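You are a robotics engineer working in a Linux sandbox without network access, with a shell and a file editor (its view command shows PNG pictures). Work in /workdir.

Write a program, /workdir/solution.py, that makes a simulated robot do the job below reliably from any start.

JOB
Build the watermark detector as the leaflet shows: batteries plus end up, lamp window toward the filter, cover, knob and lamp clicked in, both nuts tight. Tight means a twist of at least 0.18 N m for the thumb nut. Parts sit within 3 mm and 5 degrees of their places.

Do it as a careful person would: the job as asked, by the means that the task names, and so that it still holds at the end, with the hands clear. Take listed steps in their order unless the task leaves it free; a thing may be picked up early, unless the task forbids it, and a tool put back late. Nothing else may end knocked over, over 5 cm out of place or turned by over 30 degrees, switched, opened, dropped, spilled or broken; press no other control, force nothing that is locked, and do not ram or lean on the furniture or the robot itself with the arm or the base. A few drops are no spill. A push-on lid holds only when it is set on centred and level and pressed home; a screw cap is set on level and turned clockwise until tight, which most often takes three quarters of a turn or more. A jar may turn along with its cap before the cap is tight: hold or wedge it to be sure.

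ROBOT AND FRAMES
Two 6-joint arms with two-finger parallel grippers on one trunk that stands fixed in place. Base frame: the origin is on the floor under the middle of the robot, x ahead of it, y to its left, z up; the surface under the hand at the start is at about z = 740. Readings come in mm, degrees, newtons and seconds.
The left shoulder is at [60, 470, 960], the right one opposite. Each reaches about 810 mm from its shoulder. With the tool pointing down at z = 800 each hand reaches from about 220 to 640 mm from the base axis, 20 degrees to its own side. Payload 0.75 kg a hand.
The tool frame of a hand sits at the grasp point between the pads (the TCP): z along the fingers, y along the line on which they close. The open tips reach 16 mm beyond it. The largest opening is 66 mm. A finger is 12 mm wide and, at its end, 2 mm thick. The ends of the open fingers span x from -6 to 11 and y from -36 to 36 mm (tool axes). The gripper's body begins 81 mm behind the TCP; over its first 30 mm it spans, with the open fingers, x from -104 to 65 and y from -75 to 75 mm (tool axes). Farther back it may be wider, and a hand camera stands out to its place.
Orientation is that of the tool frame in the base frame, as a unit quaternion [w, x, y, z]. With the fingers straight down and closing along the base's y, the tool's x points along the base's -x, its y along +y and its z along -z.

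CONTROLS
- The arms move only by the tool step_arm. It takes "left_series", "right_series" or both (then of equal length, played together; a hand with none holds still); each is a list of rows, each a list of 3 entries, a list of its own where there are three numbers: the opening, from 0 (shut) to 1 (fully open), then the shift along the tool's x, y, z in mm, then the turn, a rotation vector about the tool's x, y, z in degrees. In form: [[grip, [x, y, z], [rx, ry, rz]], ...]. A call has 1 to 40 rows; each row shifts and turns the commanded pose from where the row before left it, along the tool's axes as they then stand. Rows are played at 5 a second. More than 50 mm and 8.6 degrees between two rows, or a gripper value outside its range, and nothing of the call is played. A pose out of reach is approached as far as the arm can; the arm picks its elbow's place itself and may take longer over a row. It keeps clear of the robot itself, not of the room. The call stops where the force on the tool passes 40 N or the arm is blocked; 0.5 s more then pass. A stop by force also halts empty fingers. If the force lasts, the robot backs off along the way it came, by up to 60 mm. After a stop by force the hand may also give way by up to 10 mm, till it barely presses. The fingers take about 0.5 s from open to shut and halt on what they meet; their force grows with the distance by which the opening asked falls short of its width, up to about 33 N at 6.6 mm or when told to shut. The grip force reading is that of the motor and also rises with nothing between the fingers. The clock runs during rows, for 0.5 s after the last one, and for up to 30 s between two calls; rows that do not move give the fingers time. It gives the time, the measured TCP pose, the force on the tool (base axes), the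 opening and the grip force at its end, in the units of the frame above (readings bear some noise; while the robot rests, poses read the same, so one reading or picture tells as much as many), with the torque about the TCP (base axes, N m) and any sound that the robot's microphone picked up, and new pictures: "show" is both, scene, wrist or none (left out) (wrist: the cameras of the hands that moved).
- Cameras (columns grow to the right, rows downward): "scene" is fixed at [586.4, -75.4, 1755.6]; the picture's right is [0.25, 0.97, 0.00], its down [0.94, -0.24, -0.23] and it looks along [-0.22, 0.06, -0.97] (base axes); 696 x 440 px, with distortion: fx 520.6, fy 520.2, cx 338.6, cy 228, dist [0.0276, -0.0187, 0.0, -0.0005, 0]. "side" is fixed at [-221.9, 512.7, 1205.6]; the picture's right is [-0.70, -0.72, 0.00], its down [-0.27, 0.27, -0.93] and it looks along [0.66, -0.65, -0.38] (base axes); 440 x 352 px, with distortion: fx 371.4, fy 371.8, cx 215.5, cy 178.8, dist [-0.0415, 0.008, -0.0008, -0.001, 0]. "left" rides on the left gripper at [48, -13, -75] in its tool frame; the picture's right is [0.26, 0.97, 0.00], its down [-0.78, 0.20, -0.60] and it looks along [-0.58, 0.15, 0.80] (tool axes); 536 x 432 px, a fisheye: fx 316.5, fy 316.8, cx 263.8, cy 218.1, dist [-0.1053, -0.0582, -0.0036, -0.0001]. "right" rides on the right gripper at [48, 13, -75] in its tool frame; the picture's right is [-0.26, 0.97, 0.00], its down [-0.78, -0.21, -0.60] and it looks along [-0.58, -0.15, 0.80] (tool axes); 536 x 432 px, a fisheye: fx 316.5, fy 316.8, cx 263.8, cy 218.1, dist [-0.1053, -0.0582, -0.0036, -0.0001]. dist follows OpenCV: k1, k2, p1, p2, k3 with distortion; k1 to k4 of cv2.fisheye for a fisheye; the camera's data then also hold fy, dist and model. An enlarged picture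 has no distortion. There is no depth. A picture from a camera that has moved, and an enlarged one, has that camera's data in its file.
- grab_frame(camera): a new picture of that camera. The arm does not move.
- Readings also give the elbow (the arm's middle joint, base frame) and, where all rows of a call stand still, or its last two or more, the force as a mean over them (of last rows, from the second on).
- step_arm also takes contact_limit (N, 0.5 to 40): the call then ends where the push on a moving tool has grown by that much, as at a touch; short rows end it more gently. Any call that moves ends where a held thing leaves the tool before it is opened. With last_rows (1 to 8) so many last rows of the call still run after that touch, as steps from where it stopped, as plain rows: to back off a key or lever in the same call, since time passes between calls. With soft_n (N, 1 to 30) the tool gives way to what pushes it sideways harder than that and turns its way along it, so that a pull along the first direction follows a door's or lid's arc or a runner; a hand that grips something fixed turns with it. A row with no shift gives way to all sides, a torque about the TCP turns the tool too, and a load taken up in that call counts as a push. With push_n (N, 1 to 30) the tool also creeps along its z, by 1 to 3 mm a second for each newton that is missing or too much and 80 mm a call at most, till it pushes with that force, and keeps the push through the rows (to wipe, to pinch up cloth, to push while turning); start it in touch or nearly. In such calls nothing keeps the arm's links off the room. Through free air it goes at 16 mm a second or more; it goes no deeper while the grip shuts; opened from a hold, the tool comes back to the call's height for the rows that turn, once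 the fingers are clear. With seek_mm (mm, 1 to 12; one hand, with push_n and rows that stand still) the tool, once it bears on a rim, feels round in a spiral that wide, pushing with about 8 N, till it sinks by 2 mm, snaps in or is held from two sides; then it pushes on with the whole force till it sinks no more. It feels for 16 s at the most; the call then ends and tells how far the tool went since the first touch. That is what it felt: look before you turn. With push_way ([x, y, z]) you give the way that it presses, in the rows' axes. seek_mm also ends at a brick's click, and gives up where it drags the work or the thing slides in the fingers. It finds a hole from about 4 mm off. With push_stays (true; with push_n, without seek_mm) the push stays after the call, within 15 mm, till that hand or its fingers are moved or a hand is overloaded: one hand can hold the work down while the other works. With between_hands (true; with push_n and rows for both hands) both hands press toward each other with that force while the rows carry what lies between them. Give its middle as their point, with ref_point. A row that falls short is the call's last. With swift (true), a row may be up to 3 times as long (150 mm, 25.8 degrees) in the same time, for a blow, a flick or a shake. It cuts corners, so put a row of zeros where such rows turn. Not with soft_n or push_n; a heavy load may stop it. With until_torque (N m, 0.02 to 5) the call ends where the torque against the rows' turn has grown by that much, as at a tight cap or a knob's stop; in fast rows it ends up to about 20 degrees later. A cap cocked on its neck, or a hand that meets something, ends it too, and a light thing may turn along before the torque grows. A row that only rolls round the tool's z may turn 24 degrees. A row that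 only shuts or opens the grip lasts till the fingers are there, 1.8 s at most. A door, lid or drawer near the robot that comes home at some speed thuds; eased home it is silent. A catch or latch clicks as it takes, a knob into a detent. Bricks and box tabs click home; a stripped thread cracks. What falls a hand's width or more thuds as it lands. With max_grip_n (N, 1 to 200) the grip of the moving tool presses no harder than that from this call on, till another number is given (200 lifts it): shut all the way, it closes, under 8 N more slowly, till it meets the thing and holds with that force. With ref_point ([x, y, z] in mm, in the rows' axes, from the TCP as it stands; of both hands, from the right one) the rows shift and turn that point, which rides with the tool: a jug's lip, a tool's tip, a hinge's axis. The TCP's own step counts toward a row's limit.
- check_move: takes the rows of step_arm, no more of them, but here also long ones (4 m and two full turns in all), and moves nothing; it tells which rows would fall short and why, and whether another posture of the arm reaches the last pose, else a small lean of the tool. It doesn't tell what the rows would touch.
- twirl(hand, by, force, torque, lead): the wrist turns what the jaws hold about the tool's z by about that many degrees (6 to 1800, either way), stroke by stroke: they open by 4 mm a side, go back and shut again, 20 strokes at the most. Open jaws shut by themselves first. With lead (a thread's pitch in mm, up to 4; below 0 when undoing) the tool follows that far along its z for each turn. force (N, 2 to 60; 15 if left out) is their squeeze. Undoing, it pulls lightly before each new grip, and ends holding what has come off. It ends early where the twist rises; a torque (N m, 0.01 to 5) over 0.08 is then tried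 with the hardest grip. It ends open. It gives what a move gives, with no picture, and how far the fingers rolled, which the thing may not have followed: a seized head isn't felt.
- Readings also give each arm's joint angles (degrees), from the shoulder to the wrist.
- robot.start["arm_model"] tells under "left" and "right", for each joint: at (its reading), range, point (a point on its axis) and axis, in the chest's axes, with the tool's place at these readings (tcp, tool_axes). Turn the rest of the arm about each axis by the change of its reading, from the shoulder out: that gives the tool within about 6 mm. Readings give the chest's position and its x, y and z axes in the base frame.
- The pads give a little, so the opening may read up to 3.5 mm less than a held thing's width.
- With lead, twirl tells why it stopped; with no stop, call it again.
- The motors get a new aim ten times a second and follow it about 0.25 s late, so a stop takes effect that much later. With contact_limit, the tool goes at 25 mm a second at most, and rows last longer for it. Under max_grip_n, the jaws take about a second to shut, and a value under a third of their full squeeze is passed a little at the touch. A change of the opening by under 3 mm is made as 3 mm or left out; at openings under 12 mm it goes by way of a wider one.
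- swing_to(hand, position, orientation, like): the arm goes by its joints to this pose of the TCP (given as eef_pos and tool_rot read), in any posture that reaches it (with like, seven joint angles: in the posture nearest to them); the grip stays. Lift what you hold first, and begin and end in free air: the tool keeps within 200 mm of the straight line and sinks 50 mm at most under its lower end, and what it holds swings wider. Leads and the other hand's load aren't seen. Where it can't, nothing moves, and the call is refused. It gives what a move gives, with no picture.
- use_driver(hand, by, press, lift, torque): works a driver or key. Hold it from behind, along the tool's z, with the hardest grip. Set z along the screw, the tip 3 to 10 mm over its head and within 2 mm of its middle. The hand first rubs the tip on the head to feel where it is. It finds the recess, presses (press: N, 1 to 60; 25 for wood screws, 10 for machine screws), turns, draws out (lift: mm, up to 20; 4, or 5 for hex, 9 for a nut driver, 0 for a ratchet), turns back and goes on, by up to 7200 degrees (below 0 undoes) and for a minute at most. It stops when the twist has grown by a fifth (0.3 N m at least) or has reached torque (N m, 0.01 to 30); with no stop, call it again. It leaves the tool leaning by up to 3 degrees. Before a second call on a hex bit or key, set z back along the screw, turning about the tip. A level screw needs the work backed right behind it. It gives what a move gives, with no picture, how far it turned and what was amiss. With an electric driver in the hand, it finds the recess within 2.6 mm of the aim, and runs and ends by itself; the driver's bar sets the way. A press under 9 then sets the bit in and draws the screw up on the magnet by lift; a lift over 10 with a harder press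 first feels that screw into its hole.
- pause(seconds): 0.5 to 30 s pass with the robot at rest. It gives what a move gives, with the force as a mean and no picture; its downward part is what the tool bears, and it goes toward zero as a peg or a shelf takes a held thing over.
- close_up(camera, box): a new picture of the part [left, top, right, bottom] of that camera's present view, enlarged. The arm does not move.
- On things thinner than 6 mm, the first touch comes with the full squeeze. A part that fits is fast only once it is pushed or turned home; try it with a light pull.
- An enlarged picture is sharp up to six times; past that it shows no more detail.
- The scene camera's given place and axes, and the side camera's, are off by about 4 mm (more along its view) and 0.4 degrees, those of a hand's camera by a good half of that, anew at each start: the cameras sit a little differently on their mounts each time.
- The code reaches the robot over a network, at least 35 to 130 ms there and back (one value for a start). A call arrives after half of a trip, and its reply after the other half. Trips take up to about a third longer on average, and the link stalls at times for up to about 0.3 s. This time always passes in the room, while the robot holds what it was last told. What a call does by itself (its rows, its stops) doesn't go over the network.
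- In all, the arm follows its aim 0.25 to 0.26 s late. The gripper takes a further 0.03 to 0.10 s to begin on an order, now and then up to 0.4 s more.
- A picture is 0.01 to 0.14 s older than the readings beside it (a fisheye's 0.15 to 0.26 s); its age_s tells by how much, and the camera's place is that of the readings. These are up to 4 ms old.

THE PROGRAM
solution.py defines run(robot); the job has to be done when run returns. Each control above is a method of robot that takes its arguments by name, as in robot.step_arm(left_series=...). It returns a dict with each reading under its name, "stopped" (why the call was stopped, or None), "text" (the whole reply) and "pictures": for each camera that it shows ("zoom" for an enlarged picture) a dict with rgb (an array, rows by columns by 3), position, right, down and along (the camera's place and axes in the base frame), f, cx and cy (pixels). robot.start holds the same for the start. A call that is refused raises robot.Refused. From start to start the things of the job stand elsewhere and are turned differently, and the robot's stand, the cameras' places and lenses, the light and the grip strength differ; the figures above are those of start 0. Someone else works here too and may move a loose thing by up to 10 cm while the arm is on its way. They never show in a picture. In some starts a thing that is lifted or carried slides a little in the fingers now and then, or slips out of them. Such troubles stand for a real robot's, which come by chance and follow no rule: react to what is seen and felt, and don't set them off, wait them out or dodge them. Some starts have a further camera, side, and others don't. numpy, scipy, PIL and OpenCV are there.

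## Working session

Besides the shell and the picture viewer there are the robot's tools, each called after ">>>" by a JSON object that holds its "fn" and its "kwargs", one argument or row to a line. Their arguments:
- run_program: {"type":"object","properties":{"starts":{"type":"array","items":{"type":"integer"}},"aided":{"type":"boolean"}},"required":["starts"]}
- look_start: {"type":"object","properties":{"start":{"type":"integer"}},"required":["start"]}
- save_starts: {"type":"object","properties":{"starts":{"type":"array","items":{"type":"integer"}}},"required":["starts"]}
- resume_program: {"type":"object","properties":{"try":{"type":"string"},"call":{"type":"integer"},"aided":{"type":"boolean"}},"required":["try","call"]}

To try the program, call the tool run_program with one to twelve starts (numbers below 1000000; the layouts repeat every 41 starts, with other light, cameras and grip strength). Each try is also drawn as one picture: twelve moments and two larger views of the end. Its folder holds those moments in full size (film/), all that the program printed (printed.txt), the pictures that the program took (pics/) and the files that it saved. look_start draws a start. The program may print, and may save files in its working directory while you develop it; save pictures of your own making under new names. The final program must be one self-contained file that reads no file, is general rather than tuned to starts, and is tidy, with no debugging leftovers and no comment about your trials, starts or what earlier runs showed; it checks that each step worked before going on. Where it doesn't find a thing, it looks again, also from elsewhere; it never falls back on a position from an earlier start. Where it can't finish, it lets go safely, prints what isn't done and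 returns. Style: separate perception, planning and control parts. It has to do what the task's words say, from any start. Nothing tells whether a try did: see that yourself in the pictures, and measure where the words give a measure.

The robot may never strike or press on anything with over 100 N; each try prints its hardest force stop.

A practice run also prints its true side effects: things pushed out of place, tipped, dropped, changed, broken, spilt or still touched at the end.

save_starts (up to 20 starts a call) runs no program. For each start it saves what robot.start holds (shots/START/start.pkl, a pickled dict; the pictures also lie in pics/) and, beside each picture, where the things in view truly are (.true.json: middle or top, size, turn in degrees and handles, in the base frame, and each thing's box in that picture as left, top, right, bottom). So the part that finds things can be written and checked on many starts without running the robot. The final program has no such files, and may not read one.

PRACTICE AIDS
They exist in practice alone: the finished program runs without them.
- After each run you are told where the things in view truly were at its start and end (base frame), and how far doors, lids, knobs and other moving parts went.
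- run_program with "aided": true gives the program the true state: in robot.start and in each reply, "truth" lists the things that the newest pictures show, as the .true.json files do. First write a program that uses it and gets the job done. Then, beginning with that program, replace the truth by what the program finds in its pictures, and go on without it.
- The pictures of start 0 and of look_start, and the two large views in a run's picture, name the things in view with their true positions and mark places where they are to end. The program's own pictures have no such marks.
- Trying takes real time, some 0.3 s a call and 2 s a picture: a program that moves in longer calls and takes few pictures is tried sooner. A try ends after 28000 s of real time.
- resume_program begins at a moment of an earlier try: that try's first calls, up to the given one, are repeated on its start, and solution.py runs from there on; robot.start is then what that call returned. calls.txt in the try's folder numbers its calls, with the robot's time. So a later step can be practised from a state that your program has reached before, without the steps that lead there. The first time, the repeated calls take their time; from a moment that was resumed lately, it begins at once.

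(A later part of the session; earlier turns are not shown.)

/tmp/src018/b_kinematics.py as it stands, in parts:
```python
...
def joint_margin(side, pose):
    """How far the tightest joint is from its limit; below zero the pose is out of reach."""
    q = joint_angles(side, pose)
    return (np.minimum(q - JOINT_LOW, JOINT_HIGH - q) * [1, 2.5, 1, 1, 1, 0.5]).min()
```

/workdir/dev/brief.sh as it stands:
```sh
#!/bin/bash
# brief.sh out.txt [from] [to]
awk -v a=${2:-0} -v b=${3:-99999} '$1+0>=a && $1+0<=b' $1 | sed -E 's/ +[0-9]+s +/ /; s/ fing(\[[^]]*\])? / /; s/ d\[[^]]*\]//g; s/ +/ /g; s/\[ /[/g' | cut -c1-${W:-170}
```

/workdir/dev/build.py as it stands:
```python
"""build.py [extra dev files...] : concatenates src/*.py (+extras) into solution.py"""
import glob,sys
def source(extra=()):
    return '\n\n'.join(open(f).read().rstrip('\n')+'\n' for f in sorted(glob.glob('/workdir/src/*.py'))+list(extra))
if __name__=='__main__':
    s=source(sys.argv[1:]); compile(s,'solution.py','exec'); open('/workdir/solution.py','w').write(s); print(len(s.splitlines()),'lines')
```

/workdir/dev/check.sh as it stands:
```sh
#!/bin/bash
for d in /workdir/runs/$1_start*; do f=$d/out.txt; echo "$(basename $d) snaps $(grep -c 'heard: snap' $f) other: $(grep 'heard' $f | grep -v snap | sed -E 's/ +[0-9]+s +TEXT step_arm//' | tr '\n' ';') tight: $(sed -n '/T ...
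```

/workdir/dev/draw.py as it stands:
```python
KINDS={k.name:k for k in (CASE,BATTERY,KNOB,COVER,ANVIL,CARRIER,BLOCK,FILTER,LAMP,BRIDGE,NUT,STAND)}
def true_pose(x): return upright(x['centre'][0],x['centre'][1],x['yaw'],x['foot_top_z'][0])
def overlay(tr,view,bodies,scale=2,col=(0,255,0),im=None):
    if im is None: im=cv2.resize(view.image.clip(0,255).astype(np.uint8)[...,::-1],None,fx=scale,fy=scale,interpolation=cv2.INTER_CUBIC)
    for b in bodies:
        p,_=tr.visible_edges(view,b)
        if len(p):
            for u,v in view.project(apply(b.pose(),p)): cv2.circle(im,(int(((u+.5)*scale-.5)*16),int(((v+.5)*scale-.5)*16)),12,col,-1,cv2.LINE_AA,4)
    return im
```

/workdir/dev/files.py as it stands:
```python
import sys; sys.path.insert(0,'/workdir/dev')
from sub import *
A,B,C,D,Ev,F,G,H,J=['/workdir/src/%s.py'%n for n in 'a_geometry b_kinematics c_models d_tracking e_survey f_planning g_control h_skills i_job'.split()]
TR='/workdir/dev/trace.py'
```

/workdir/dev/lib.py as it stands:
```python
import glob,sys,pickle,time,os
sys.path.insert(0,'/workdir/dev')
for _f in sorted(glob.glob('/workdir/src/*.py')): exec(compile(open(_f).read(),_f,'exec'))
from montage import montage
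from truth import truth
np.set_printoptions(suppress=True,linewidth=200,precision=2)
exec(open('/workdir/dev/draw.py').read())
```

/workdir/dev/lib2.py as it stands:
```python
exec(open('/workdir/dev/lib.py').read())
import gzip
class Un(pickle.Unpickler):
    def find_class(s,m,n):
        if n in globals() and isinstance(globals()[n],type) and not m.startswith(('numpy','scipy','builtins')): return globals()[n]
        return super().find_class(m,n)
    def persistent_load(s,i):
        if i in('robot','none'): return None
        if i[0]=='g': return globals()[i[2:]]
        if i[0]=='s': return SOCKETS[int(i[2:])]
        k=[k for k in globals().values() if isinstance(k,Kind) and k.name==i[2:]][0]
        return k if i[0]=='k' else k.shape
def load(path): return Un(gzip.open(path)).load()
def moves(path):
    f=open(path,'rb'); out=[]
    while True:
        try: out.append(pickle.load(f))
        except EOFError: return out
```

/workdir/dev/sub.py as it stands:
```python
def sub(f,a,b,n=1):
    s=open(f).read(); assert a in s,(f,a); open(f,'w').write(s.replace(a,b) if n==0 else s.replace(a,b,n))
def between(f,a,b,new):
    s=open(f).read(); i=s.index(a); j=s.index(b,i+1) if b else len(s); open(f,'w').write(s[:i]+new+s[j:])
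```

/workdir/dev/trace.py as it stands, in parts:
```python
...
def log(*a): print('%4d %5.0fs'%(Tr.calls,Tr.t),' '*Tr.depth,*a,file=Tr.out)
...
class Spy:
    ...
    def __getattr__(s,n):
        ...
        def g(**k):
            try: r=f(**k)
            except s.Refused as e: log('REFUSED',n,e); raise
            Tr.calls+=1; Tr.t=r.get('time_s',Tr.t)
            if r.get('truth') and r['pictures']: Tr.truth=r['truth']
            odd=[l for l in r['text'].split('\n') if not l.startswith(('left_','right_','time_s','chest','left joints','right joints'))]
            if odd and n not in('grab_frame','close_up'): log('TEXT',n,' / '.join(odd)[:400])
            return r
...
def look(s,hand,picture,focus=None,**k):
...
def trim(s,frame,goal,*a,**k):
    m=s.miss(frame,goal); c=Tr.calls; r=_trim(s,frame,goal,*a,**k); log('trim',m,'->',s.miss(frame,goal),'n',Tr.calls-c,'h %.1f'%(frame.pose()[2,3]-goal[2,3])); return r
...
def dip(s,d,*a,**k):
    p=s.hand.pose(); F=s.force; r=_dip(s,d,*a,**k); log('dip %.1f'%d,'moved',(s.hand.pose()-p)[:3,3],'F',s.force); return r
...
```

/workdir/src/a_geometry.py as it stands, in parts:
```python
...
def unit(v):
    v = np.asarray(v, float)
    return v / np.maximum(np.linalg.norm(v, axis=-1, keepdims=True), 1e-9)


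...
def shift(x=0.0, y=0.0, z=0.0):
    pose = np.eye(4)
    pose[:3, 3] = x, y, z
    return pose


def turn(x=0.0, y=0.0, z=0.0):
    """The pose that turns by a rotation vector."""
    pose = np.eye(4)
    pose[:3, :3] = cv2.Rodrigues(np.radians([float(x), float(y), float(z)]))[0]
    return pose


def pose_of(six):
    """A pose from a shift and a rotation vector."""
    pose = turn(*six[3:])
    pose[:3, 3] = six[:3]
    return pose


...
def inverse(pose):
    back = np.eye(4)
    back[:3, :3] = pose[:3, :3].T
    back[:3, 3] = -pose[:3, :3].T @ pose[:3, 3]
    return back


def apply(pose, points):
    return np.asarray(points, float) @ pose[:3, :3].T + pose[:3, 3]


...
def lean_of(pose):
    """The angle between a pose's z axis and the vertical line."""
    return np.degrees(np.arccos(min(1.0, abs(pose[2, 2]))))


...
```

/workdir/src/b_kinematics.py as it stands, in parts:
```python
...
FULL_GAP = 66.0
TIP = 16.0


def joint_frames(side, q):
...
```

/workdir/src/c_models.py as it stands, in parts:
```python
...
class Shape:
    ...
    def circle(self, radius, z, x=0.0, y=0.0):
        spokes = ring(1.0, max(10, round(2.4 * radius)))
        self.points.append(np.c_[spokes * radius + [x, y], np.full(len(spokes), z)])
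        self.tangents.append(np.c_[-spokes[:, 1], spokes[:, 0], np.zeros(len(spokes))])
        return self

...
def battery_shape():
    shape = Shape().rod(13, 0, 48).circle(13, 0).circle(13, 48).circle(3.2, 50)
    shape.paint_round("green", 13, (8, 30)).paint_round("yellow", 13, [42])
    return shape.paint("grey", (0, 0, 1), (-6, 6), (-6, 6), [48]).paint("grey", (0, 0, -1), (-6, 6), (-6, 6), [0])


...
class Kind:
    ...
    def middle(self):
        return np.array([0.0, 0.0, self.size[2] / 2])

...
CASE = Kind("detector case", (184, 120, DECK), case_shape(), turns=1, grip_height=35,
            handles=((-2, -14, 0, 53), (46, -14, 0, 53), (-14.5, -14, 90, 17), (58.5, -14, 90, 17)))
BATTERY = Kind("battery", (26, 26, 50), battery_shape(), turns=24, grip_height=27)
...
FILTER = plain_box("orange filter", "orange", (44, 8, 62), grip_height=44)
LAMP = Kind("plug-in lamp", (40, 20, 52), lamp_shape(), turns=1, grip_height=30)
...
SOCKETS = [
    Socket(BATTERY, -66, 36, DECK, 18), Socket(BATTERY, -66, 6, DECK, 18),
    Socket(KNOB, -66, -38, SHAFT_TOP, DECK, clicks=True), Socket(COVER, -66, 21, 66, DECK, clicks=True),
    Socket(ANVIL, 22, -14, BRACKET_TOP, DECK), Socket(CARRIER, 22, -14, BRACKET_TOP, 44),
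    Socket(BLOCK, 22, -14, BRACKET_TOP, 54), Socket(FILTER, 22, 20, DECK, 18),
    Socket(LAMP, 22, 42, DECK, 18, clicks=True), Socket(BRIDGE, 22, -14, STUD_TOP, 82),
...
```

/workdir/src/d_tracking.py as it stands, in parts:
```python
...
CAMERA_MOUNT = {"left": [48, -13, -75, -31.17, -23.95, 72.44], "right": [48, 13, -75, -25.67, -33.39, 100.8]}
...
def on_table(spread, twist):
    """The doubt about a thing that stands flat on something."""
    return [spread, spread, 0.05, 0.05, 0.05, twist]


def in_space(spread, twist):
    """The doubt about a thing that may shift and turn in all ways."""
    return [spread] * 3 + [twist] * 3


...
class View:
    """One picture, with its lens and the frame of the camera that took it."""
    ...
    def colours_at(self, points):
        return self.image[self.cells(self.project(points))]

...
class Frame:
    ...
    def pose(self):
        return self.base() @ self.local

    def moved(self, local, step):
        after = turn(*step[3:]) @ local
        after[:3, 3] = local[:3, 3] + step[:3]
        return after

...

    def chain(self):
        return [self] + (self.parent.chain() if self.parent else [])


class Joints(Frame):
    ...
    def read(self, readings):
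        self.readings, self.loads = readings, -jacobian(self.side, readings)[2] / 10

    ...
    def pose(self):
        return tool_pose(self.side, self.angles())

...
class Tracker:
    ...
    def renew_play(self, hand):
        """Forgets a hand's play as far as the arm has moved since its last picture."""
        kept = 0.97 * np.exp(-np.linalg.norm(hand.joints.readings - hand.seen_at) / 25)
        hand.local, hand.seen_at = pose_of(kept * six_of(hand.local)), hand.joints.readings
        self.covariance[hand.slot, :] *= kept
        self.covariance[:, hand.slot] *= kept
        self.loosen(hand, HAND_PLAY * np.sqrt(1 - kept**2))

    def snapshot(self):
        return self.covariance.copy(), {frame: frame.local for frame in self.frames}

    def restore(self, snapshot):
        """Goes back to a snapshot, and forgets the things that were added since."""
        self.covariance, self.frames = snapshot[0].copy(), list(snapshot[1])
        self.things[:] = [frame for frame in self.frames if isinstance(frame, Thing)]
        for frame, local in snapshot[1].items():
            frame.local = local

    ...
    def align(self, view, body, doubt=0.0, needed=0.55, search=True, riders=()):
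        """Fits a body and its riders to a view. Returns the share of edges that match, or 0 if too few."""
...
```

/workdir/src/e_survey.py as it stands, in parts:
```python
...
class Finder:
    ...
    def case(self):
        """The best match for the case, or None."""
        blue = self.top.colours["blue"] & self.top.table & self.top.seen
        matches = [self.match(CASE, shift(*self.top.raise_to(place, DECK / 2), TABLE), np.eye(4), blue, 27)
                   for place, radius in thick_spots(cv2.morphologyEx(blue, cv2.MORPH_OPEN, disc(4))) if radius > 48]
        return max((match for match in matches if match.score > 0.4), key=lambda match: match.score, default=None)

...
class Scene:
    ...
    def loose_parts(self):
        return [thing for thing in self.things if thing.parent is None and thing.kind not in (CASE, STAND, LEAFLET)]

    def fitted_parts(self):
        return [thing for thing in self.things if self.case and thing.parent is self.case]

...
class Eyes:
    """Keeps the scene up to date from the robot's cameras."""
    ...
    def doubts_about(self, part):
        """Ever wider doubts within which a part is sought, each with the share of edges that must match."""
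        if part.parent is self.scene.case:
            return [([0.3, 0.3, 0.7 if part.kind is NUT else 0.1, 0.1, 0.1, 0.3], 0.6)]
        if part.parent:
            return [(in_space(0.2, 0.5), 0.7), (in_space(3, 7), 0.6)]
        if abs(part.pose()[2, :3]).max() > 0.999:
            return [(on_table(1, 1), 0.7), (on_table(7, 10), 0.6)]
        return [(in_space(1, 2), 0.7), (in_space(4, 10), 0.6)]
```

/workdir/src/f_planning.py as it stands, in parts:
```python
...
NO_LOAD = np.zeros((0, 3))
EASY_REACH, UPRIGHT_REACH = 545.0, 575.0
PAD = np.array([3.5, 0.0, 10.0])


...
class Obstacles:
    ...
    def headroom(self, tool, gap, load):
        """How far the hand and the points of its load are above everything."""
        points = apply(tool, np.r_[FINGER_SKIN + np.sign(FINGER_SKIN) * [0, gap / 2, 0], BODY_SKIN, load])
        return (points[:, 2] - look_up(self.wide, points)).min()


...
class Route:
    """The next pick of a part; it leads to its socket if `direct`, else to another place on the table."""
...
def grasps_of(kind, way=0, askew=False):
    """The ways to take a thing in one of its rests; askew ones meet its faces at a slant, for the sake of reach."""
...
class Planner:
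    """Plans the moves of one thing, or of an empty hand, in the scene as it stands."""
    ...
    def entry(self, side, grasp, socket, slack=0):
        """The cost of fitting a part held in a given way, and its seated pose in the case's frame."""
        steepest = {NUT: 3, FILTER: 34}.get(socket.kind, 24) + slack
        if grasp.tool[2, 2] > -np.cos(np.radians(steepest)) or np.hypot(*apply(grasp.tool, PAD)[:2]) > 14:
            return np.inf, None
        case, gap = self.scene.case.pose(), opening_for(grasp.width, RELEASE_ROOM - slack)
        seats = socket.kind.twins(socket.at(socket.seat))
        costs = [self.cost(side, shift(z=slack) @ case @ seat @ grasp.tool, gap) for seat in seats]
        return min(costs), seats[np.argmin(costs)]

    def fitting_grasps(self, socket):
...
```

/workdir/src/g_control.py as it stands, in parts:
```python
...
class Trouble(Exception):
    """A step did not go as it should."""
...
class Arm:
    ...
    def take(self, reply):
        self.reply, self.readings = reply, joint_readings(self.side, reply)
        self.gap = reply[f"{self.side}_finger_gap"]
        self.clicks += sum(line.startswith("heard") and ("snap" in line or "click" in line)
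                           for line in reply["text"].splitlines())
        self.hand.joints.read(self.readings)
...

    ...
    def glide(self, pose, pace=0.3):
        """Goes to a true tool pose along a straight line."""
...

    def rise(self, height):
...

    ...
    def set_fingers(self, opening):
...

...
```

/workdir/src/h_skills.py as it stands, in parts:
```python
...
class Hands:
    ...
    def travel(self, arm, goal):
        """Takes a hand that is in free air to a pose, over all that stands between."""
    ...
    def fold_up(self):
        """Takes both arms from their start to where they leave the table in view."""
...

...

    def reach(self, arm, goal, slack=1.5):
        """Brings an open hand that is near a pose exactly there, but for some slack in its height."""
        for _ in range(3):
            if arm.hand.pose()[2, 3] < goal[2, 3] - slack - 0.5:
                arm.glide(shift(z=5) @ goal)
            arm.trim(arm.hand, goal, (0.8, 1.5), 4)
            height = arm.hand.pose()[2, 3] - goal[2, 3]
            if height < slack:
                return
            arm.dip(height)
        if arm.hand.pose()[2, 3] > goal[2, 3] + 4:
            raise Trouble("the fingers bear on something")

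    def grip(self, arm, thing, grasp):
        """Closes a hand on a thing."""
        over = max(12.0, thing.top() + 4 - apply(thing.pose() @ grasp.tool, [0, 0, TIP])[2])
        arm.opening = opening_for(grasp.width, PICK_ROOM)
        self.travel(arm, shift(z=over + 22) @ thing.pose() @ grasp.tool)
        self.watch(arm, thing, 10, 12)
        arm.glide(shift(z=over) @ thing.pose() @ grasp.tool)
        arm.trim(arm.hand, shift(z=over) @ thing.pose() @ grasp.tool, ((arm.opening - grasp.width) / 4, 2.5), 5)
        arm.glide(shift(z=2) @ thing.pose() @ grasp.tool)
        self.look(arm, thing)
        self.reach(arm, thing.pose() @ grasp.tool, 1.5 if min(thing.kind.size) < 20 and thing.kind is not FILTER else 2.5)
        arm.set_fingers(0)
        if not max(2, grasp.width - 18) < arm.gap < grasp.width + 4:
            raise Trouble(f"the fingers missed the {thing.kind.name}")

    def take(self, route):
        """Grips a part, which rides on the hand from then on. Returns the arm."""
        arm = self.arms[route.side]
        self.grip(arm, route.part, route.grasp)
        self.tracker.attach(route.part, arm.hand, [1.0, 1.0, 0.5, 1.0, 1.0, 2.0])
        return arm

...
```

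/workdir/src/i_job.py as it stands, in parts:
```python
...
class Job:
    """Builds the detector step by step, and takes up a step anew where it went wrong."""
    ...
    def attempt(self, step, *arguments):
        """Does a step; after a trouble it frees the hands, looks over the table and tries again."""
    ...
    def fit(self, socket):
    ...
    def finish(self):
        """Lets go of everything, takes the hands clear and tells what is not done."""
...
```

```bash
cd /workdir; W=180 dev/brief.sh runs/022_start20/out.txt 108 176 | grep -v fingers | head -42; echo; W=180 dev/brief.sh runs/022_start19/out.txt 622 642
```

```text
 110 look l case[0.0, 0.0] seen1 batte[0.91]
 111 ENTER left batte [-66. 6. 18.]
 115 look l case[0.97] seen2 batte[0.97] incase[-64.2 6.4 46.2] lean0.2 yaw-45.4 TRUE[-65.8 8.2] z48.0 t3
 118 look l case[0.96] seen2 batte[0.94] incase[-64.7 6.4 36.3] lean0.2 yaw-45.0 TRUE[-65.8 8.2] z38.0 t3
 119 trim [1.06 -2.45 -0.01] -> [0.06 -0.39 0.02] n 1 h 1.5
 120 dip 6.5 moved [-0.91 -0.02 -4.76] F [-3.4 5.1 3.9]
 122 look l case[0.96] seen2 batte[0.98] incase[-66.1 6.8 28.8] lean0.1 yaw-44.7 TRUE[-67. 8.9] z31.0 t3
 122 PUSH_HOME left batte [-66. 6. 18.]
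 124 dip 4.0 moved [0.76 -0.27 -0.72] F [0.9 0.1 12.7]
 127 look l case[0.96] seen2 batte[0.8] incase[-66.4 1.1 26. ] lean1.6 yaw-44.8 TRUE[-66.9 4.7] z27.0 t12
 128 rub batte moved [-2.11 1.35 1.08] F [2.1 -0.1 -1.5]
 129 dip 5.0 moved [0.2 0.47 -0.49] F [0.5 1.8 0. ]
 131 dip 4.0 moved [1.02 -0.73 -1.01] F [6.4 -3.8 12.6]
 132 dip 4.0 moved [0.74 -0.02 -0.51] F [7.5 -4.1 13.7]
 135 look l case[0.94] seen2 batte[0.73] incase[-65.7 -0. 25.5] lean0.6 yaw-44.8 TRUE[-66.3 4.8] z26.0 t14
 136 rub batte moved [-0.9 1.2 0.65] F [7.6 -6.7 -1.3]
 137 dip 5.0 moved [-0.34 0.14 -0.09] F [5.7 -4. 1. ]
 139 dip 4.0 moved [0.64 -0.31 -0.42] F [4. -1.6 11.1]
 142 look l case[0.94] seen2 batte[0.8] incase[-64.9 -0.1 25.7] lean0.3 yaw-44.4 TRUE[-66.3 4.8] z26.0 t14
 144 rub batte moved [-0.7 0.26 3.89] F [4.5 -1.6 -2.9]
 145 dip 5.0 moved [0.13 0.28 0.01] F [3.2 -2.3 2.6]
 147 dip 4.0 moved [0.26 -0.16 -0.33] F [6.8 -3. 11.8]
 150 look l case[0.91] seen2 batte[0.8] incase[-64.3 -0.6 26. ] lean0.1 yaw-44.7 TRUE[-65.6 6.1] z26.0 t13
 151 rub batte moved [-2.95 1.6 1.1 ] F [2.9 -0.4 -2. ]
 152 dip 5.0 moved [-0.13 0.03 0.02] F [5.7 -3.1 1.9]
 154 dip 4.0 moved [0.9 -0.5 -0.34] F [3.3 -0.2 12. ]
 157 look l case[0.91] seen2 batte[0.9] incase[-65.2 -0.1 26.6] lean1.8 yaw-44.5 TRUE[-66.6 5.8] z28.0 t10
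 158 rub batte moved [-1.43 1.75 0.57] F [4.9 -3. -0.9]
 159 dip 5.0 moved [-0.28 0.07 -0.07] F [4.6 -2.6 3.1]
 161 dip 4.0 moved [0.92 -0.79 -0.89] F [-0.3 3.4 11.3]
 164 look l case[0.92] seen2 batte[0.87] incase[-64.5 1.3 26.1] lean0.3 yaw-44.2 TRUE[-65.9 7. ] z27.0 t11
 166 rub batte moved [-0.61 -0.44 3.7 ] F [2.5 1.6 -2.4]
 167 dip 5.0 moved [0.25 0.84 -0.87] F [1.4 0.5 1.6]
 170 dip 4.0 moved [-0.06 0.05 0.01] F [8.2 -4.2 13.5]
 173 look l case[0.91] seen2 batte[0.0, 0.83] incase[-62.6 -0.6 20.8] lean4.4 yaw-44.3 TRUE[-65.1 4.2] z25.0 t17
 174 rub batte moved [-0.73 0.51 0.95] F [4.5 -2.4 -0.3]
 175 dip 5.0 moved [-1.31 0.58 0.11] F [4. -2.6 1.5]
 175 TROUBLE the battery does not go home
 175 FREE_HAND left

 622 look l case[0.91] seen2 nut[0.91] incase[-19.8 -13.9 92.3] lean0.1 yaw75.0 TRUE[-20. -14.] z92.0 t0
 622 screw False [1.26] true [(826.0, 0), (839.0, 0)]
 622 FIT nut
 622 RELOCATE right nut w27 lean20 direct0 nut
 622 TAKE right nut w27 lean20 direct0
 627 look r case[0.0, 0.0] seen1 nut[0.88]
 628 trim [0. -0.15 0.12] -> [0. -0.15 0.12] n 0 h 3.1
 631 look r case[0.0, 0.0] seen1 nut[0.88]
 633 trim [-0.59 1.02 -0.45] -> [-0.29 -0.12 -0.16] n 2 h 5.8
 634 dip 5.8 moved [-0.11 -0.23 -1.5 ] F [1.5 1.2 0.7]
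 634 trim [-0.53 -0.15 -0.16] -> [-0.53 -0.15 -0.16] n 0 h 4.3
 635 dip 4.3 moved [-2.46 -1.73 -7.12] F [-6.7 -5.1 2.6]
 639 trim [0.43 1.36 0.02] -> [0.17 0.09 0.04] n 3 h 11.8
 640 dip 11.8 moved [-2.27 -0.81 -7.56] F [-0.4 -0.3 0.9]
 640 TROUBLE the fingers bear on something
 640 FREE_HAND right
 642 SURVEY
```

```bash
cd /workdir; cp -r src /tmp/src022; cat > /tmp/e.py <<'E'
exec(open('/workdir/dev/files.py').read())
between(D,'    def moved(self, local, step):','    def chain(self)','''    def pivot(self, local):
        """The point of the parent frame about which it turns; a held thing does so between the pads."""
        return PAD if isinstance(self, Thing) and isinstance(self.parent, Hand) else local[:3, 3]

    def moved(self, local, step):
        return shift(*self.pivot(local)) @ pose_of(step) @ shift(*-self.pivot(local)) @ local

    def twists(self):
        """How the world's origin would shift, and the world turn, with each freedom."""
        base = self.base()
        spins, pivot = np.radians(base[:3, :3]), apply(base, self.pivot(self.local))
        return np.block([[base[:3, :3], np.cross(pivot, spins.T).T], [np.zeros((3, 3)), spins]])

''')
sub(F,'PAD = np.array([3.5, 0.0, 10.0])\n',''); sub(B,'TIP = 16.0\n','TIP = 16.0\nPAD = np.array([3.5, 0.0, 10.0])\n')
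between(H,'    def reach(','    def grip(','''    def reach(self, arm, goal, slack=1.5):
        """Brings an open hand that is near a pose exactly there, but for some slack in its height."""
        stalls = 0
        for _ in range(6):
            if arm.hand.pose()[2, 3] < goal[2, 3] - slack - 0.5:
                arm.glide(shift(z=5) @ goal)
            arm.trim(arm.hand, goal, (0.8, 1.5), 4)
            height = arm.hand.pose()[2, 3] - goal[2, 3]
            if height < slack or stalls == 2:
                break
            stalls = stalls + 1 if arm.dip(height) < 0.5 else 0
        if arm.hand.pose()[2, 3] > goal[2, 3] + 4:
            raise Trouble("the fingers bear on something")

''')
E
python3 /tmp/e.py; cat > dev/t10.py <<'E'
exec(open('/workdir/dev/lib2.py').read())
import collections
V={'old':([.2,.2,.2,.5,.5,.5],),'mid':([.3,.3,.3,1,2,1],),'att':([1,1,.5,2,3,2],),'wide':([3,1.5,3,5,10,5],)}
out=[]
for f in sorted(glob.glob('/workdir/runs/%s_start*/st/look*.pkl'%sys.argv[1])):
    scene,hand,focus,pic,truth=load(f); case=scene.case; tr=scene.tracker
    if not(focus and focus.parent is hand) or abs((inverse(case.pose())@focus.pose())[:2,3]).max()>100: continue
    T=[x for x in truth if x['name']==focus.kind.name]; C=[x for x in truth if x['name']==CASE.name]
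    if not(T and C): continue
    x=min(T,key=lambda x:np.linalg.norm(x['centre']-focus.middle()))
    view=View(pic,hand.camera); tr.renew_play(hand)
    tr.align(view,case,on_table(.3,.1),.68,riders=scene.fitted_parts()); s=tr.snapshot(); r={}
    for k,(d,) in V.items():
        tr.restore(s); sh=tr.align(view,focus,d,.5)
        r[k]=np.r_[apply(inverse(case.pose()),focus.middle())-apply(inverse(true_pose(C[0])),x['centre']),lean_of(focus.pose())-x['tilt'],sh]
    out.append((f[14:-4],focus.kind.name,x['tilt'],r))
pickle.dump(out,open('/tmp/t10_%s.pkl'%sys.argv[1],'wb'))
E
(python3 dev/t10.py 018 & python3 dev/t10.py 022; wait); cat > /tmp/c.py <<'E'
import pickle,numpy as np
np.set_printoptions(suppress=True,precision=1,linewidth=200)
O=sum([pickle.load(open(f'/tmp/t10_{k}.pkl','rb')) for k in ('018','022')],[])
for kind in dict.fromkeys(o[1] for o in O):
    print(kind[-7:].ljust(7),end=' ')
    for v in O[0][3]:
        E=np.array([o[3][v] for o in O if o[1]==kind]); print(v,'xy %.2f z %.1f/%.2f t %.1f s %.2f'%(np.sqrt((E[:,:2]**2).mean()),E[:,2].mean(),E[:,2].std(),np.sqrt((E[:,3]**2).mean()),np.percentile(E[:,4],10)),end=' | ')
    print()
for o in O:
    if o[2]>3 or o[2]>2 and '20/' in o[0]: print(o[0][:11],o[0][-4:],o[1][-5:],o[2],*[str(o[3][v][:4])+'%.2f'%o[3][v][4] for v in o[3]])
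E
python3 /tmp/c.py | head -50
```

```text
battery old xy 1.09 z -0.5/1.14 t 2.6 s 0.80 | mid xy 1.05 z -0.6/1.16 t 2.3 s 0.80 | att xy 1.10 z -0.6/1.18 t 2.4 s 0.82 | wide xy 1.38 z -1.0/1.34 t 2.2 s 0.80 | 
er knob old xy 0.57 z 0.2/0.56 t 1.6 s 0.82 | mid xy 0.57 z 0.3/0.56 t 1.4 s 0.83 | att xy 0.62 z 0.1/0.58 t 2.8 s 0.86 | wide xy 1.61 z 1.1/2.83 t 10.0 s 0.75 | 
y cover old xy 0.56 z -0.1/0.63 t 0.6 s 0.96 | mid xy 0.57 z -0.1/0.64 t 0.6 s 0.96 | att xy 0.57 z -0.1/0.64 t 0.6 s 0.96 | wide xy 0.57 z -0.1/0.63 t 0.6 s 0.96 | 
l plate old xy 0.65 z 1.1/1.24 t 1.4 s 0.81 | mid xy 0.66 z 1.1/1.21 t 1.3 s 0.86 | att xy 0.95 z 1.2/1.22 t 1.7 s 0.87 | wide xy 1.19 z 1.8/2.36 t 5.2 s 0.74 | 
carrier old xy 0.48 z 0.7/0.31 t 0.5 s 0.75 | mid xy 0.48 z 0.7/0.32 t 0.6 s 0.73 | att xy 0.48 z 0.7/0.36 t 0.8 s 0.73 | wide xy 0.48 z 0.7/0.40 t 0.8 s 0.74 | 
c block old xy 0.50 z 0.8/0.35 t 0.6 s 0.96 | mid xy 0.51 z 0.9/0.36 t 0.6 s 0.96 | att xy 0.51 z 0.9/0.34 t 0.6 s 0.95 | wide xy 0.52 z 0.9/0.36 t 0.7 s 0.96 | 
 filter old xy 0.49 z 0.4/0.71 t 0.6 s 0.97 | mid xy 0.52 z 0.4/0.68 t 0.8 s 0.97 | att xy 0.58 z 0.3/0.67 t 1.0 s 0.97 | wide xy 0.66 z -0.0/1.00 t 1.5 s 0.96 | 
in lamp old xy 0.52 z 0.7/0.97 t 0.6 s 0.92 | mid xy 0.53 z 0.6/0.75 t 0.5 s 0.97 | att xy 0.51 z 0.5/0.79 t 0.6 s 0.98 | wide xy 0.50 z 0.4/0.36 t 0.6 s 0.98 | 
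 bridge old xy 0.47 z 0.3/0.74 t 0.5 s 0.97 | mid xy 0.47 z 0.3/0.65 t 0.6 s 0.97 | att xy 0.47 z 0.3/0.75 t 0.5 s 0.97 | wide xy 0.47 z 0.3/0.53 t 0.5 s 0.97 | 
umb nut old xy 0.67 z -0.4/0.54 t 1.3 s 0.88 | mid xy 0.67 z -0.4/0.55 t 1.0 s 0.92 | att xy 0.68 z -0.4/0.58 t 1.1 s 0.92 | wide xy 0.69 z -0.4/0.64 t 1.3 s 0.92 | 
018_start12 0232  knob 5 [-0.  -1.1 -0.6 -3.9]0.89 [-0.  -1.1 -0.5 -2.9]0.89 [-0.  -1.1 -0.6 -2.8]0.86 [-0.  -1.1 -0.5 -2.5]0.86
018_start12 0238  knob 4 [-0.3 -0.4 -0.3 -1.6]0.86 [-0.3 -0.4 -0.3 -1.1]0.89 [-0.3 -0.3 -0.2 -0.9]0.89 [-0.2 -0.3 -0.1 -0.7]0.92
018_start12 0664 b nut 14 [  0.   -0.6   1.3 -13.1]0.55 [ 0.3 -0.4  1.6 -6.5]0.78 [ 0.5 -0.3  2.1 -2.3]0.90 [ 0.8 -0.3  2.8  1.1]0.94
018_start12 0667 b nut 21 [-0.5  0.6  0.8 -6.4]0.94 [-0.3  0.6  1.1 -4.1]0.98 [-0.2  0.7  1.3 -3.1]0.98 [-0.2  0.7  1.4 -2.6]0.98
018_start6/ 0497  lamp 4 [-0.1  1.1  4.1 -1.5]0.81 [-0.5  1.4  3.2 -0.5]0.86 [-0.   0.7  4.6 -2.6]0.00 [-0.1  0.4  0.5  0.2]1.00
018_start6/ 0500  lamp 4 [-0.4  0.4  3.2 -1.8]0.89 [-0.7  0.8  1.9 -0.2]0.94 [-0.6  0.5  0.7  0.5]0.99 [-0.5  0.3  0.1  0.5]1.00
018_start6/ 0503  lamp 4 [-0.2 -0.2  2.4 -1.6]0.91 [-0.7  0.5  1.   0.4]0.93 [-0.7  0.3  0.5  0.6]0.97 [-0.2 -0.3 -0.2  0.3]1.00
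022_start10 0135 ttery 4 [-1.9 -0.8 -1.6 -3.3]1.00 [-1.9 -0.9 -1.6 -3.1]1.00 [-1.5 -1.  -1.6 -3.4]0.96 [-1.3 -1.6 -1.6 -1.6]0.99
022_start10 0138 ttery 4 [-1.4 -1.  -1.9 -3.6]0.99 [-1.4 -0.8 -1.9 -3.1]1.00 [-1.5 -0.8 -1.8 -3. ]1.00 [-0.5 -2.1 -1.9 -0.4]1.00
022_start10 0144 ttery 4 [-1.3 -1.1 -2.2 -2.8]1.00 [-1.2 -1.2 -2.2 -2.9]0.99 [-1.4 -0.8 -2.2 -2.1]0.99 [-0.8 -1.3 -2.  -3.7]0.97
022_start10 0148 ttery 4 [-1.8 -0.4 -2.2 -2.5]0.99 [-1.7 -0.4 -2.1 -2.4]1.00 [-2.6  0.5 -2.1  0.7]0.99 [-1.9 -0.2 -2.  -1.8]0.99
022_start10 0152 ttery 4 [-1.3 -0.4 -1.4 -2.3]1.00 [-1.6 -0.2 -1.4 -1.4]0.99 [-1.2 -0.3 -1.2 -2.2]0.96 [-0.9 -0.6 -1.  -3.2]1.00
022_start10 0156 ttery 5 [-1.4 -0.  -2.3 -3.8]1.00 [-1.5  0.1 -2.2 -3.2]1.00 [-1.4  0.1 -2.2 -3.4]1.00 [-1.5  0.1 -2.3 -3.6]0.99
022_start10 0161 ttery 5 [-1.8 -0.6 -2.7 -4. ]0.97 [-1.2 -1.1 -2.1 -3.2]0.96 [-1.3  0.2 -1.2 -3.6]0.97 [-1.2  0.1 -0.7 -3.7]0.99
022_start13 0182  knob 7 [ 0.2 -0.1 -1.  -6.3]0.86 [ 0.2 -0.1 -0.9 -6.4]0.91 [ 0.3 -0.1 -0.9 -6. ]0.94 [ 0.3 -0.1 -0.8 -5.6]0.91
022_start13 0190  knob 7 [ 0.3 -0.6 -0.5 -6.7]0.86 [ 0.3 -0.6 -0.4 -6.7]0.89 [ 0.3 -0.7 -0.4 -6.7]0.91 [ 0.4 -0.8 -0.2 -6.6]0.86
022_start13 0269 plate 10 [ 2.8  0.4  2.8 -9.1]0.81 [ 2.8  0.4  3.  -8.4]0.87 [ 2.7  0.3  3.1 -7.1]0.87 [-0.1 -0.1  1.4  0.9]0.94
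022_start20 0115 ttery 3 [ 1.7 -1.8 -2.9 -2.2]0.97 [ 1.8 -1.9 -2.9 -1.6]0.91 [ 2.5 -0.4 -1.9  2.6]0.94 [ 2.4 -0.3 -2.4  1.9]0.96
022_start20 0118 ttery 3 [ 1.  -1.8 -2.7 -2.7]0.96 [ 1.1 -1.8 -2.7 -2.4]0.92 [ 1.6 -0.2 -2.2  1.6]0.90 [ 1.6 -0.3 -0.7  2.3]0.93
022_start20 0122 ttery 3 [ 1.  -2.1 -2.3 -2.2]0.95 [ 1.3 -2.  -2.3 -1.4]0.97 [ 1.1 -2.  -2.  -1.8]0.97 [ 0.4 -4.3 -0.4  2.6]0.92
022_start20 0127 ttery 12 [  1.   -2.9  -2.9 -11.1]0.66 [ 1.  -1.8 -2.8 -2.4]0.95 [ 1.4 -1.9 -3.2 -2.1]0.95 [ 1.5 -1.9 -3.6 -1.6]0.83
022_start20 0135 ttery 14 [  1.3  -3.8  -3.5 -13.3]0.64 [ 1.2 -3.5 -3.8 -6.3]0.79 [ 2.2 -4.  -4.7 -6.8]0.72 [ 2.4 -2.3 -4.1 -2.4]0.89
022_start20 0142 ttery 14 [  1.5  -4.6  -3.1 -12.8]0.57 [ 1.9 -3.4 -3.5 -7.6]0.85 [ 2.  -3.3 -4.  -7.2]0.90 [ 3.1 -1.9 -4.4 -2. ]0.89
022_start20 0150 ttery 13 [  1.1  -6.1  -3.  -11.5]0.69 [ 1.6 -4.8 -3.4 -7.8]0.80 [ 1.5 -4.6 -3.4 -7.4]0.83 [ 1.4 -1.2 -2.2  1.2]0.95
022_start20 0157 ttery 10 [ 1.5 -5.  -3.5 -9.1]0.89 [ 1.5 -4.8 -3.5 -9.3]0.90 [ 2.6 -4.2 -3.9 -6.6]0.83 [ 2.4 -1.7 -3.7 -2.2]0.85
022_start20 0164 ttery 11 [  1.4  -5.5  -3.9 -10.3]0.89 [ 1.3 -5.4 -4.  -9.9]0.88 [ 1.3 -3.7 -4.5 -5.8]0.89 [ 2.2 -3.9 -5.2 -5.4]0.80
022_start20 0173 ttery 17 [  1.   -5.6  -4.5 -16.1]0.67 [ 1.3 -4.2 -5.4 -8.3]0.75 [  1.8  -6.8  -5.1 -13.3]0.75 [ 1.6 -1.8 -3.9 -2.7]0.78
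022_start20 0179 ttery 17 [  2.4  -4.6  -7.8 -10.9]0.64 [  2.5  -4.6  -7.8 -10.5]0.62 [ 2.7 -4.1 -7.4 -9.3]0.64 [ 0.5  1.2 -2.3  1.1]0.81
022_start21 0358 plate 9 [-2.3 -1.1  5.4 -8.6]0.55 [-2.9 -0.9  5.4 -7.2]0.64 [-4.6  1.4  5.4 -0.9]0.92 [-0.4 -0.5  0.6 -0.5]0.92
022_start21 0361 plate 8 [-0.1 -0.3  1.1  0.2]0.98 [-0.1 -0.3  1.1  0.6]0.98 [-0.2 -0.3  1.2  0.5]0.98 [-4.2  1.2  5.8  1.5]0.91
022_start22 0201  knob 4 [-0.5  1.   0.4 -2.7]0.89 [-0.5  0.9  0.5 -1.6]0.92 [-0.7  0.3  1.1  2.5]0.92 [-2.  -3.6  7.  16.9]0.82
022_start22 0204  knob 4 [-0.3  0.9 -0.1 -3.2]0.92 [-0.3  0.9 -0.  -2.6]0.92 [-0.4  0.4  0.5  1.1]0.89 [-0.3  1.  -0.1 -3.4]0.00
```

```bash
cd /workdir; awk '$1+0>=118 && $1+0<=172' runs/022_start10/out.txt | grep -E 'look|[A-Z]{4} |fingers' | sed -E 's/ +[0-9]+s +/ /; s/ +/ /g; s/\[ /[/g; s/fing.*seen[0-9]//' | cut -c1-170; python3 - <<'E'
import cv2,numpy as np,glob
ims=[]
for r,n in (('022_start10',135),('022_start10',156),('022_start20',118),('022_start20',135),('022_start13',269),('022_start13',182)):
    im=cv2.imread(f'/workdir/runs/{r}/ov/{n:04d}.jpg'); ims.append(cv2.resize(im[120:520,200:600],None,fx=1.25,fy=1.25))
cv2.imwrite('/workdir/view/m.jpg',np.vstack([np.hstack(ims[:3]),np.hstack(ims[3:])]))
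E
```

```text
 119 look r  batte[0.93] d[-0.4 1. 0.4 0.1 0.1 1. ]
 123 look r  batte[0.89] d[-0.2 -0.2 -0.1 0.1 -0. -0.5]
 128 fingers 0 -> 24.8 F [-3.2 -7.3 -0.2]
 131 look r  batte[0.99] d[-2.9 -0.3 -0.1 -1.3 3.1 -1.8]
 132 ENTER right batte [-66. 6. 18.]
 135 look r  batte[0.99] d[-0.4 0.1 -0.2 0.1 0.4 1. ] incase[-65.1 6.4 54.2] lean0.3 yaw15.8 TRUE[-63.2 7.5] z55.0 t4
 138 look r  batte[1.0] d[-0.2 0.2 -0. 0.2 0.3 1.1] incase[-64.7 6.5 39.1] lean0.2 yaw16.2 TRUE[-63.2 7.5] z40.0 t4
 144 look r  batte[1.0] d[-0.1 0.1 -0.1 0.1 0.1 0. ] incase[-66.3 6.7 29.8] lean1.1 yaw15.8 TRUE[-64.6 7.7] z31.0 t4
 148 look r  batte[0.99] d[-0.1 0.1 -0. 0.2 0.1 -1.3] incase[-66.4 6.6 29.9] lean1.7 yaw13.6 TRUE[-64. 6.9] z31.0 t4
 152 look r  batte[0.96] d[-0.2 0.3 0. 0.4 0.2 -0.3] incase[-68.5 6.5 29.6] lean2.1 yaw14.6 TRUE[-66.2 6.4] z30.0 t4
 156 look r  batte[1.0] d[-0. 0.2 -0. 0.2 0.1 -0.3] incase[-65.3 6.7 29.7] lean1.6 yaw14.8 TRUE[-63.4 6.1] z30.0 t5
 156 PUSH_HOME right batte [-66. 6. 18.]
 161 look r  batte[0.98] d[0.4 -0.6 0.2 -0.7 0. -5.9] incase[-61. 6.1 28.6] lean1.1 yaw9.2 TRUE[-60.4 7.1] z30.0 t5
 169 look r  batte[0.95] d[-0.1 0. 0.1 -0.1 0.1 -0. ] incase[-67.9 5.7 15.9] lean0.7 yaw15.0 TRUE[-67. 5.8] z18.0 t3
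 171 fingers 32 -> 32.6 F [-2.4 0.3 -0.3]
```

View /workdir/view/m.jpg

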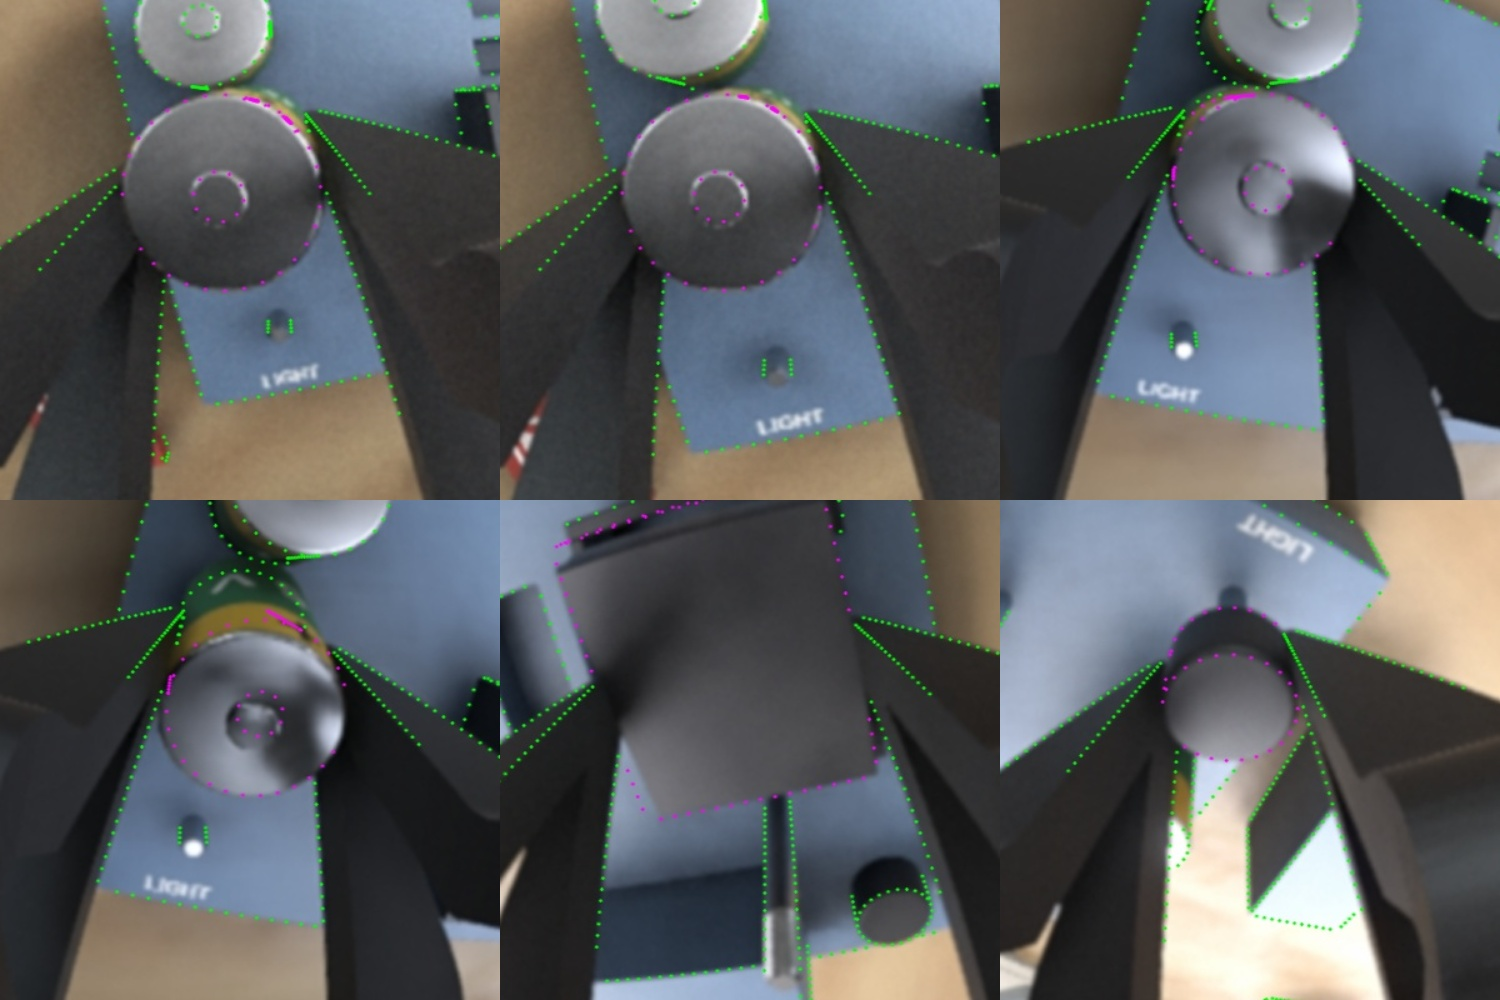

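```bash
cd /workdir; cat > /tmp/c2.py <<'E'
import pickle,numpy as np
O=sum([pickle.load(open(f'/tmp/t10_{k}.pkl','rb')) for k in ('018','022')],[])
def ev(name,pol):
    E=np.array([pol(o[3]) for o in O]); e=np.hypot(E[:,0],E[:,1]); print(name,'xy>1.6: %d >2.5: %d z>2.5: %d t>4: %d fail %d'%((e>1.6).sum(),(e>2.5).sum(),(abs(E[:,2])>2.5).sum(),(abs(E[:,3])>4).sum(),(E[:,4]==0).sum()),len(E))
def seq(*l): return lambda r:next((r[k] for k,t in l if r[k][4]>=t),r['old']*[1,1,1,1,0])
ev('old',seq(('old',.7),('wide',.6))); ev('mid',seq(('mid',.7),('wide',.6)))
for a,b in ((.86,.92),(.9,.92),(.9,.9),(.88,.88),(.92,.94)):
  ev('seq%s %s'%(a,b),seq(('mid',a),('wide',b),('mid',.7),('wide',.6))); ev('  old',seq(('old',a),('mid',a),('wide',b),('mid',.7),('wide',.6)))
for m in (.03,.06,.1): ev('best%s'%m,lambda r:r['wide'] if r['wide'][4]>r['mid'][4]+m else r['mid'])
E
python3 /tmp/c2.py; cat > dev/s7.py <<'E'
exec(open('/workdir/dev/lib2.py').read())
zs=np.arange(24,48,1.0); P=[]
for f in sorted(glob.glob('/workdir/runs/022_start*/st/look0[01]*.pkl')):
    scene,hand,focus,pic,truth=load(f)
    if not(focus and focus.kind is BATTERY and focus.parent is None): continue
    e=Eyes.__new__(Eyes); e.scene=scene; e.tracker=scene.tracker
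    if focus not in e.look(hand,pic,focus): continue
    v=View(pic,hand.camera); eye=(inverse(focus.pose())@hand.camera.pose())[:3,3]
    if np.hypot(*eye[:2])<45: continue
    pts=np.c_[np.tile(13*unit(eye[:2]),(len(zs),1)),zs]; c=v.colours_at(apply(focus.pose(),pts)); P.append(c[:,0]-c[:,1])
print(len(P)); print(dict(zip(zs.astype(int).tolist(),np.median(P,axis=0).round().tolist())))
E
python3 dev/s7.py
```

```text
old xy>1.6: 53 >2.5: 11 z>2.5: 31 t>4: 8 fail 2 1145
mid xy>1.6: 54 >2.5: 14 z>2.5: 26 t>4: 18 fail 2 1145
seq0.86 0.92 xy>1.6: 58 >2.5: 14 z>2.5: 26 t>4: 17 fail 2 1145
  old xy>1.6: 55 >2.5: 13 z>2.5: 28 t>4: 15 fail 2 1145
seq0.9 0.92 xy>1.6: 59 >2.5: 14 z>2.5: 24 t>4: 21 fail 2 1145
  old xy>1.6: 57 >2.5: 13 z>2.5: 25 t>4: 20 fail 2 1145
seq0.9 0.9 xy>1.6: 61 >2.5: 15 z>2.5: 27 t>4: 25 fail 2 1145
  old xy>1.6: 59 >2.5: 14 z>2.5: 27 t>4: 23 fail 2 1145
seq0.88 0.88 xy>1.6: 60 >2.5: 15 z>2.5: 29 t>4: 19 fail 2 1145
  old xy>1.6: 58 >2.5: 13 z>2.5: 28 t>4: 18 fail 2 1145
seq0.92 0.94 xy>1.6: 61 >2.5: 14 z>2.5: 23 t>4: 23 fail 2 1145
  old xy>1.6: 60 >2.5: 14 z>2.5: 25 t>4: 22 fail 2 1145
best0.03 xy>1.6: 66 >2.5: 16 z>2.5: 28 t>4: 23 fail 2 1145
best0.06 xy>1.6: 62 >2.5: 16 z>2.5: 25 t>4: 23 fail 2 1145
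best0.1 xy>1.6: 58 >2.5: 14 z>2.5: 25 t>4: 18 fail 2 1145
41
{24: -30.0, 25: -30.0, 26: -31.0, 27: -31.0, 28: -32.0, 29: -32.0, 30: -32.0, 31: -32.0, 32: -31.0, 33: -25.0, 34: -10.0, 35: 3.0, 36: 19.0, 37: 29.0, 38: 31.0, 39: 31.0, 40: 32.0, 41: 31.0, 42: 32.0, 43: 32.0, 44: 32.0, 45: 30.0, 46: 29.0, 47: 23.0}
```

```bash
cd /workdir; for s in 16 21 22; do grep -A6 -B6 'TEXT.*left the tool' runs/022_start$s/out.txt | grep -E 'TAKE|fingers 0|lose|adopt|TEXT' | cut -c1-90; done; cat > /tmp/e.py <<'E'
exec(open('/workdir/dev/files.py').read())
sub(C,'.circle(13, 0).circle(13, 48)','.circle(13, 0).circle(13, 34.7).circle(13, 48)')
sub(Ev,'''            return [(in_space(0.2, 0.5), 0.7), (in_space(3, 7), 0.6)]''','''            firm, slid = [0.2, 0.2, 0.2, 0.5, 1.0, 0.5], [3, 1.5, 3, 4, 9, 5]
            return [(firm, 0.82), (slid, 0.9), (firm, 0.68), (slid, 0.6)]''')
sub(F,'''        return min(costs), seats[np.argmin(costs)]
''','''        end_on = socket.kind is BATTERY and np.hypot(*apply(grasp.tool, CAMERA_MOUNT[side][:3])[:2]) < 28
        return min(costs) + 7 * end_on, seats[np.argmin(costs)]
''')
sub(H,'[1.0, 1.0, 0.5, 1.0, 1.0, 2.0]','[1.0, 1.0, 0.5, 1.5, 1.5, 2.0]')
sub(TR,"log('TEXT',n,' / '.join(odd)[:400])","log('TEXT',n,' / '.join(odd)[:400].replace('; the commanded pose is now the measured one',''),'Tz',r['left_ft_torque'][2],r['right_ft_torque'][2])")
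E
python3 /tmp/e.py; python3 - <<'E'
exec(open('/workdir/dev/lib2.py').read())
for g in grasps_of(BATTERY)[:10]: print(round(lean_of(g.tool)),np.hypot(*apply(g.tool,CAMERA_MOUNT['left'][:3])[:2]).round(),end='; ')
E
cat > dev/exp.py <<'E'
START=int(os.getcwd().split('start')[-1])
PLAN={24:[(0,50),(7,0),(2,75)],25:[(0,-40),(8,45),(7,4)],26:[(7,6),(0,45),(3,60)],27:[(8,-40),(7,5),(0,50)],28:[(7,7),(8,45),(10,80)],29:[(0,45),(7,3),(6,60)],30:[(7,5),(2,100),(8,50)],31:[(10,110),(7,8),(0,50)]}
def spill(job,socket,amount):
    hands=job.hands; part=[p for p in job.scene.loose_parts() if p.kind is socket.kind][0]; kind=part.kind
    picks=Planner(job.scene,part).picks(kind,part.pose())
    if kind in(LAMP,): picks=[p for p in picks if p[2].width>30] or picks
    _,side,grasp=picks[0]
    arm=hands.take(Route(part,0,side,grasp,False)); arm.rise(25)
    if kind is FILTER:
        arm.glide(shift(*(part.pose()[:3,1]*amount))@arm.hand.pose())
    else:
        arm.rise(25); best=None
        for a in (amount,-amount,amount*.75,-amount*.75,amount*.6,-amount*.6):
            for yaw in (0,30,-30,60,-60,90,-90,120,-120,150,-150,180):
                for z in (0,30,60):
                    p=arm.hand.pose(); q=shift(*p[:3,3])@shift(z=z)@turn(z=yaw)@shift(*-p[:3,3])@p@turn(y=a)
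                    if best is None and joint_margin(side,q)>4 and Planner(job.scene,part).obstacles.headroom(q,66,NO_LOAD)>10: best=q
        if best is not None: hands.travel(arm,best)
    arm.set_fingers(66); arm.set_fingers(0); log('SPILT',kind.name)
def experiment(robot):
    job=Job(robot); job.hands.fold_up(); job.attempt(job.make_room)
    for k,amount in PLAN[START]:
        done=[]
        def step():
            if not done:
                spill(job,SOCKETS[k],amount); done.append(1); raise Trouble('spilt')
            for s in SOCKETS:
                if s.kind is SOCKETS[k].kind: job.fit(s)
        try: job.attempt(step); log('RECOVERED',SOCKETS[k].kind.name)
        except Trouble: log('FAILED',SOCKETS[k].kind.name); break
    job.finish()
ATTEMPTS=5
E
python3 dev/build.py dev/trace.py dev/exp.py
```

```text
  53    86s    TAKE right plate w44 lean0 direct0
  61    98s     fingers 0 -> 43.5 F [-1.9 -4.   0. ]
  62   100s    TEXT step_arm stopped in row 7 (right hand): the held thing left the tool; 
  63   101s   lose plate [ 314.83 -115.2   776.4 ]
  76   108s   adopt plate 0.73
 609   830s    fingers 0 -> 25.8 F [-1.4 -2.6  1.9]
 614   836s    TEXT step_arm stopped in row 6 (right hand): the held thing left the tool; 
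 615   837s   lose nut [279.92 -12.94 846.35]
 621   843s   adopt nut 0.91
 317   438s    fingers 0 -> 43.2 F [-0.1 -0.6  0.5]
 322   444s    TEXT step_arm stopped in row 6 (right hand): the held thing left the tool; 
 323   445s   lose carri [ 331.55 -193.48  856.69]
 333   451s   adopt carri 0.83
0 46.0; 10 60.0; 10 32.0; 20 72.0; 20 18.0; 30 82.0; 30 14.0; 40 90.0; 40 24.0; 50 95.0; 2477 lines
```

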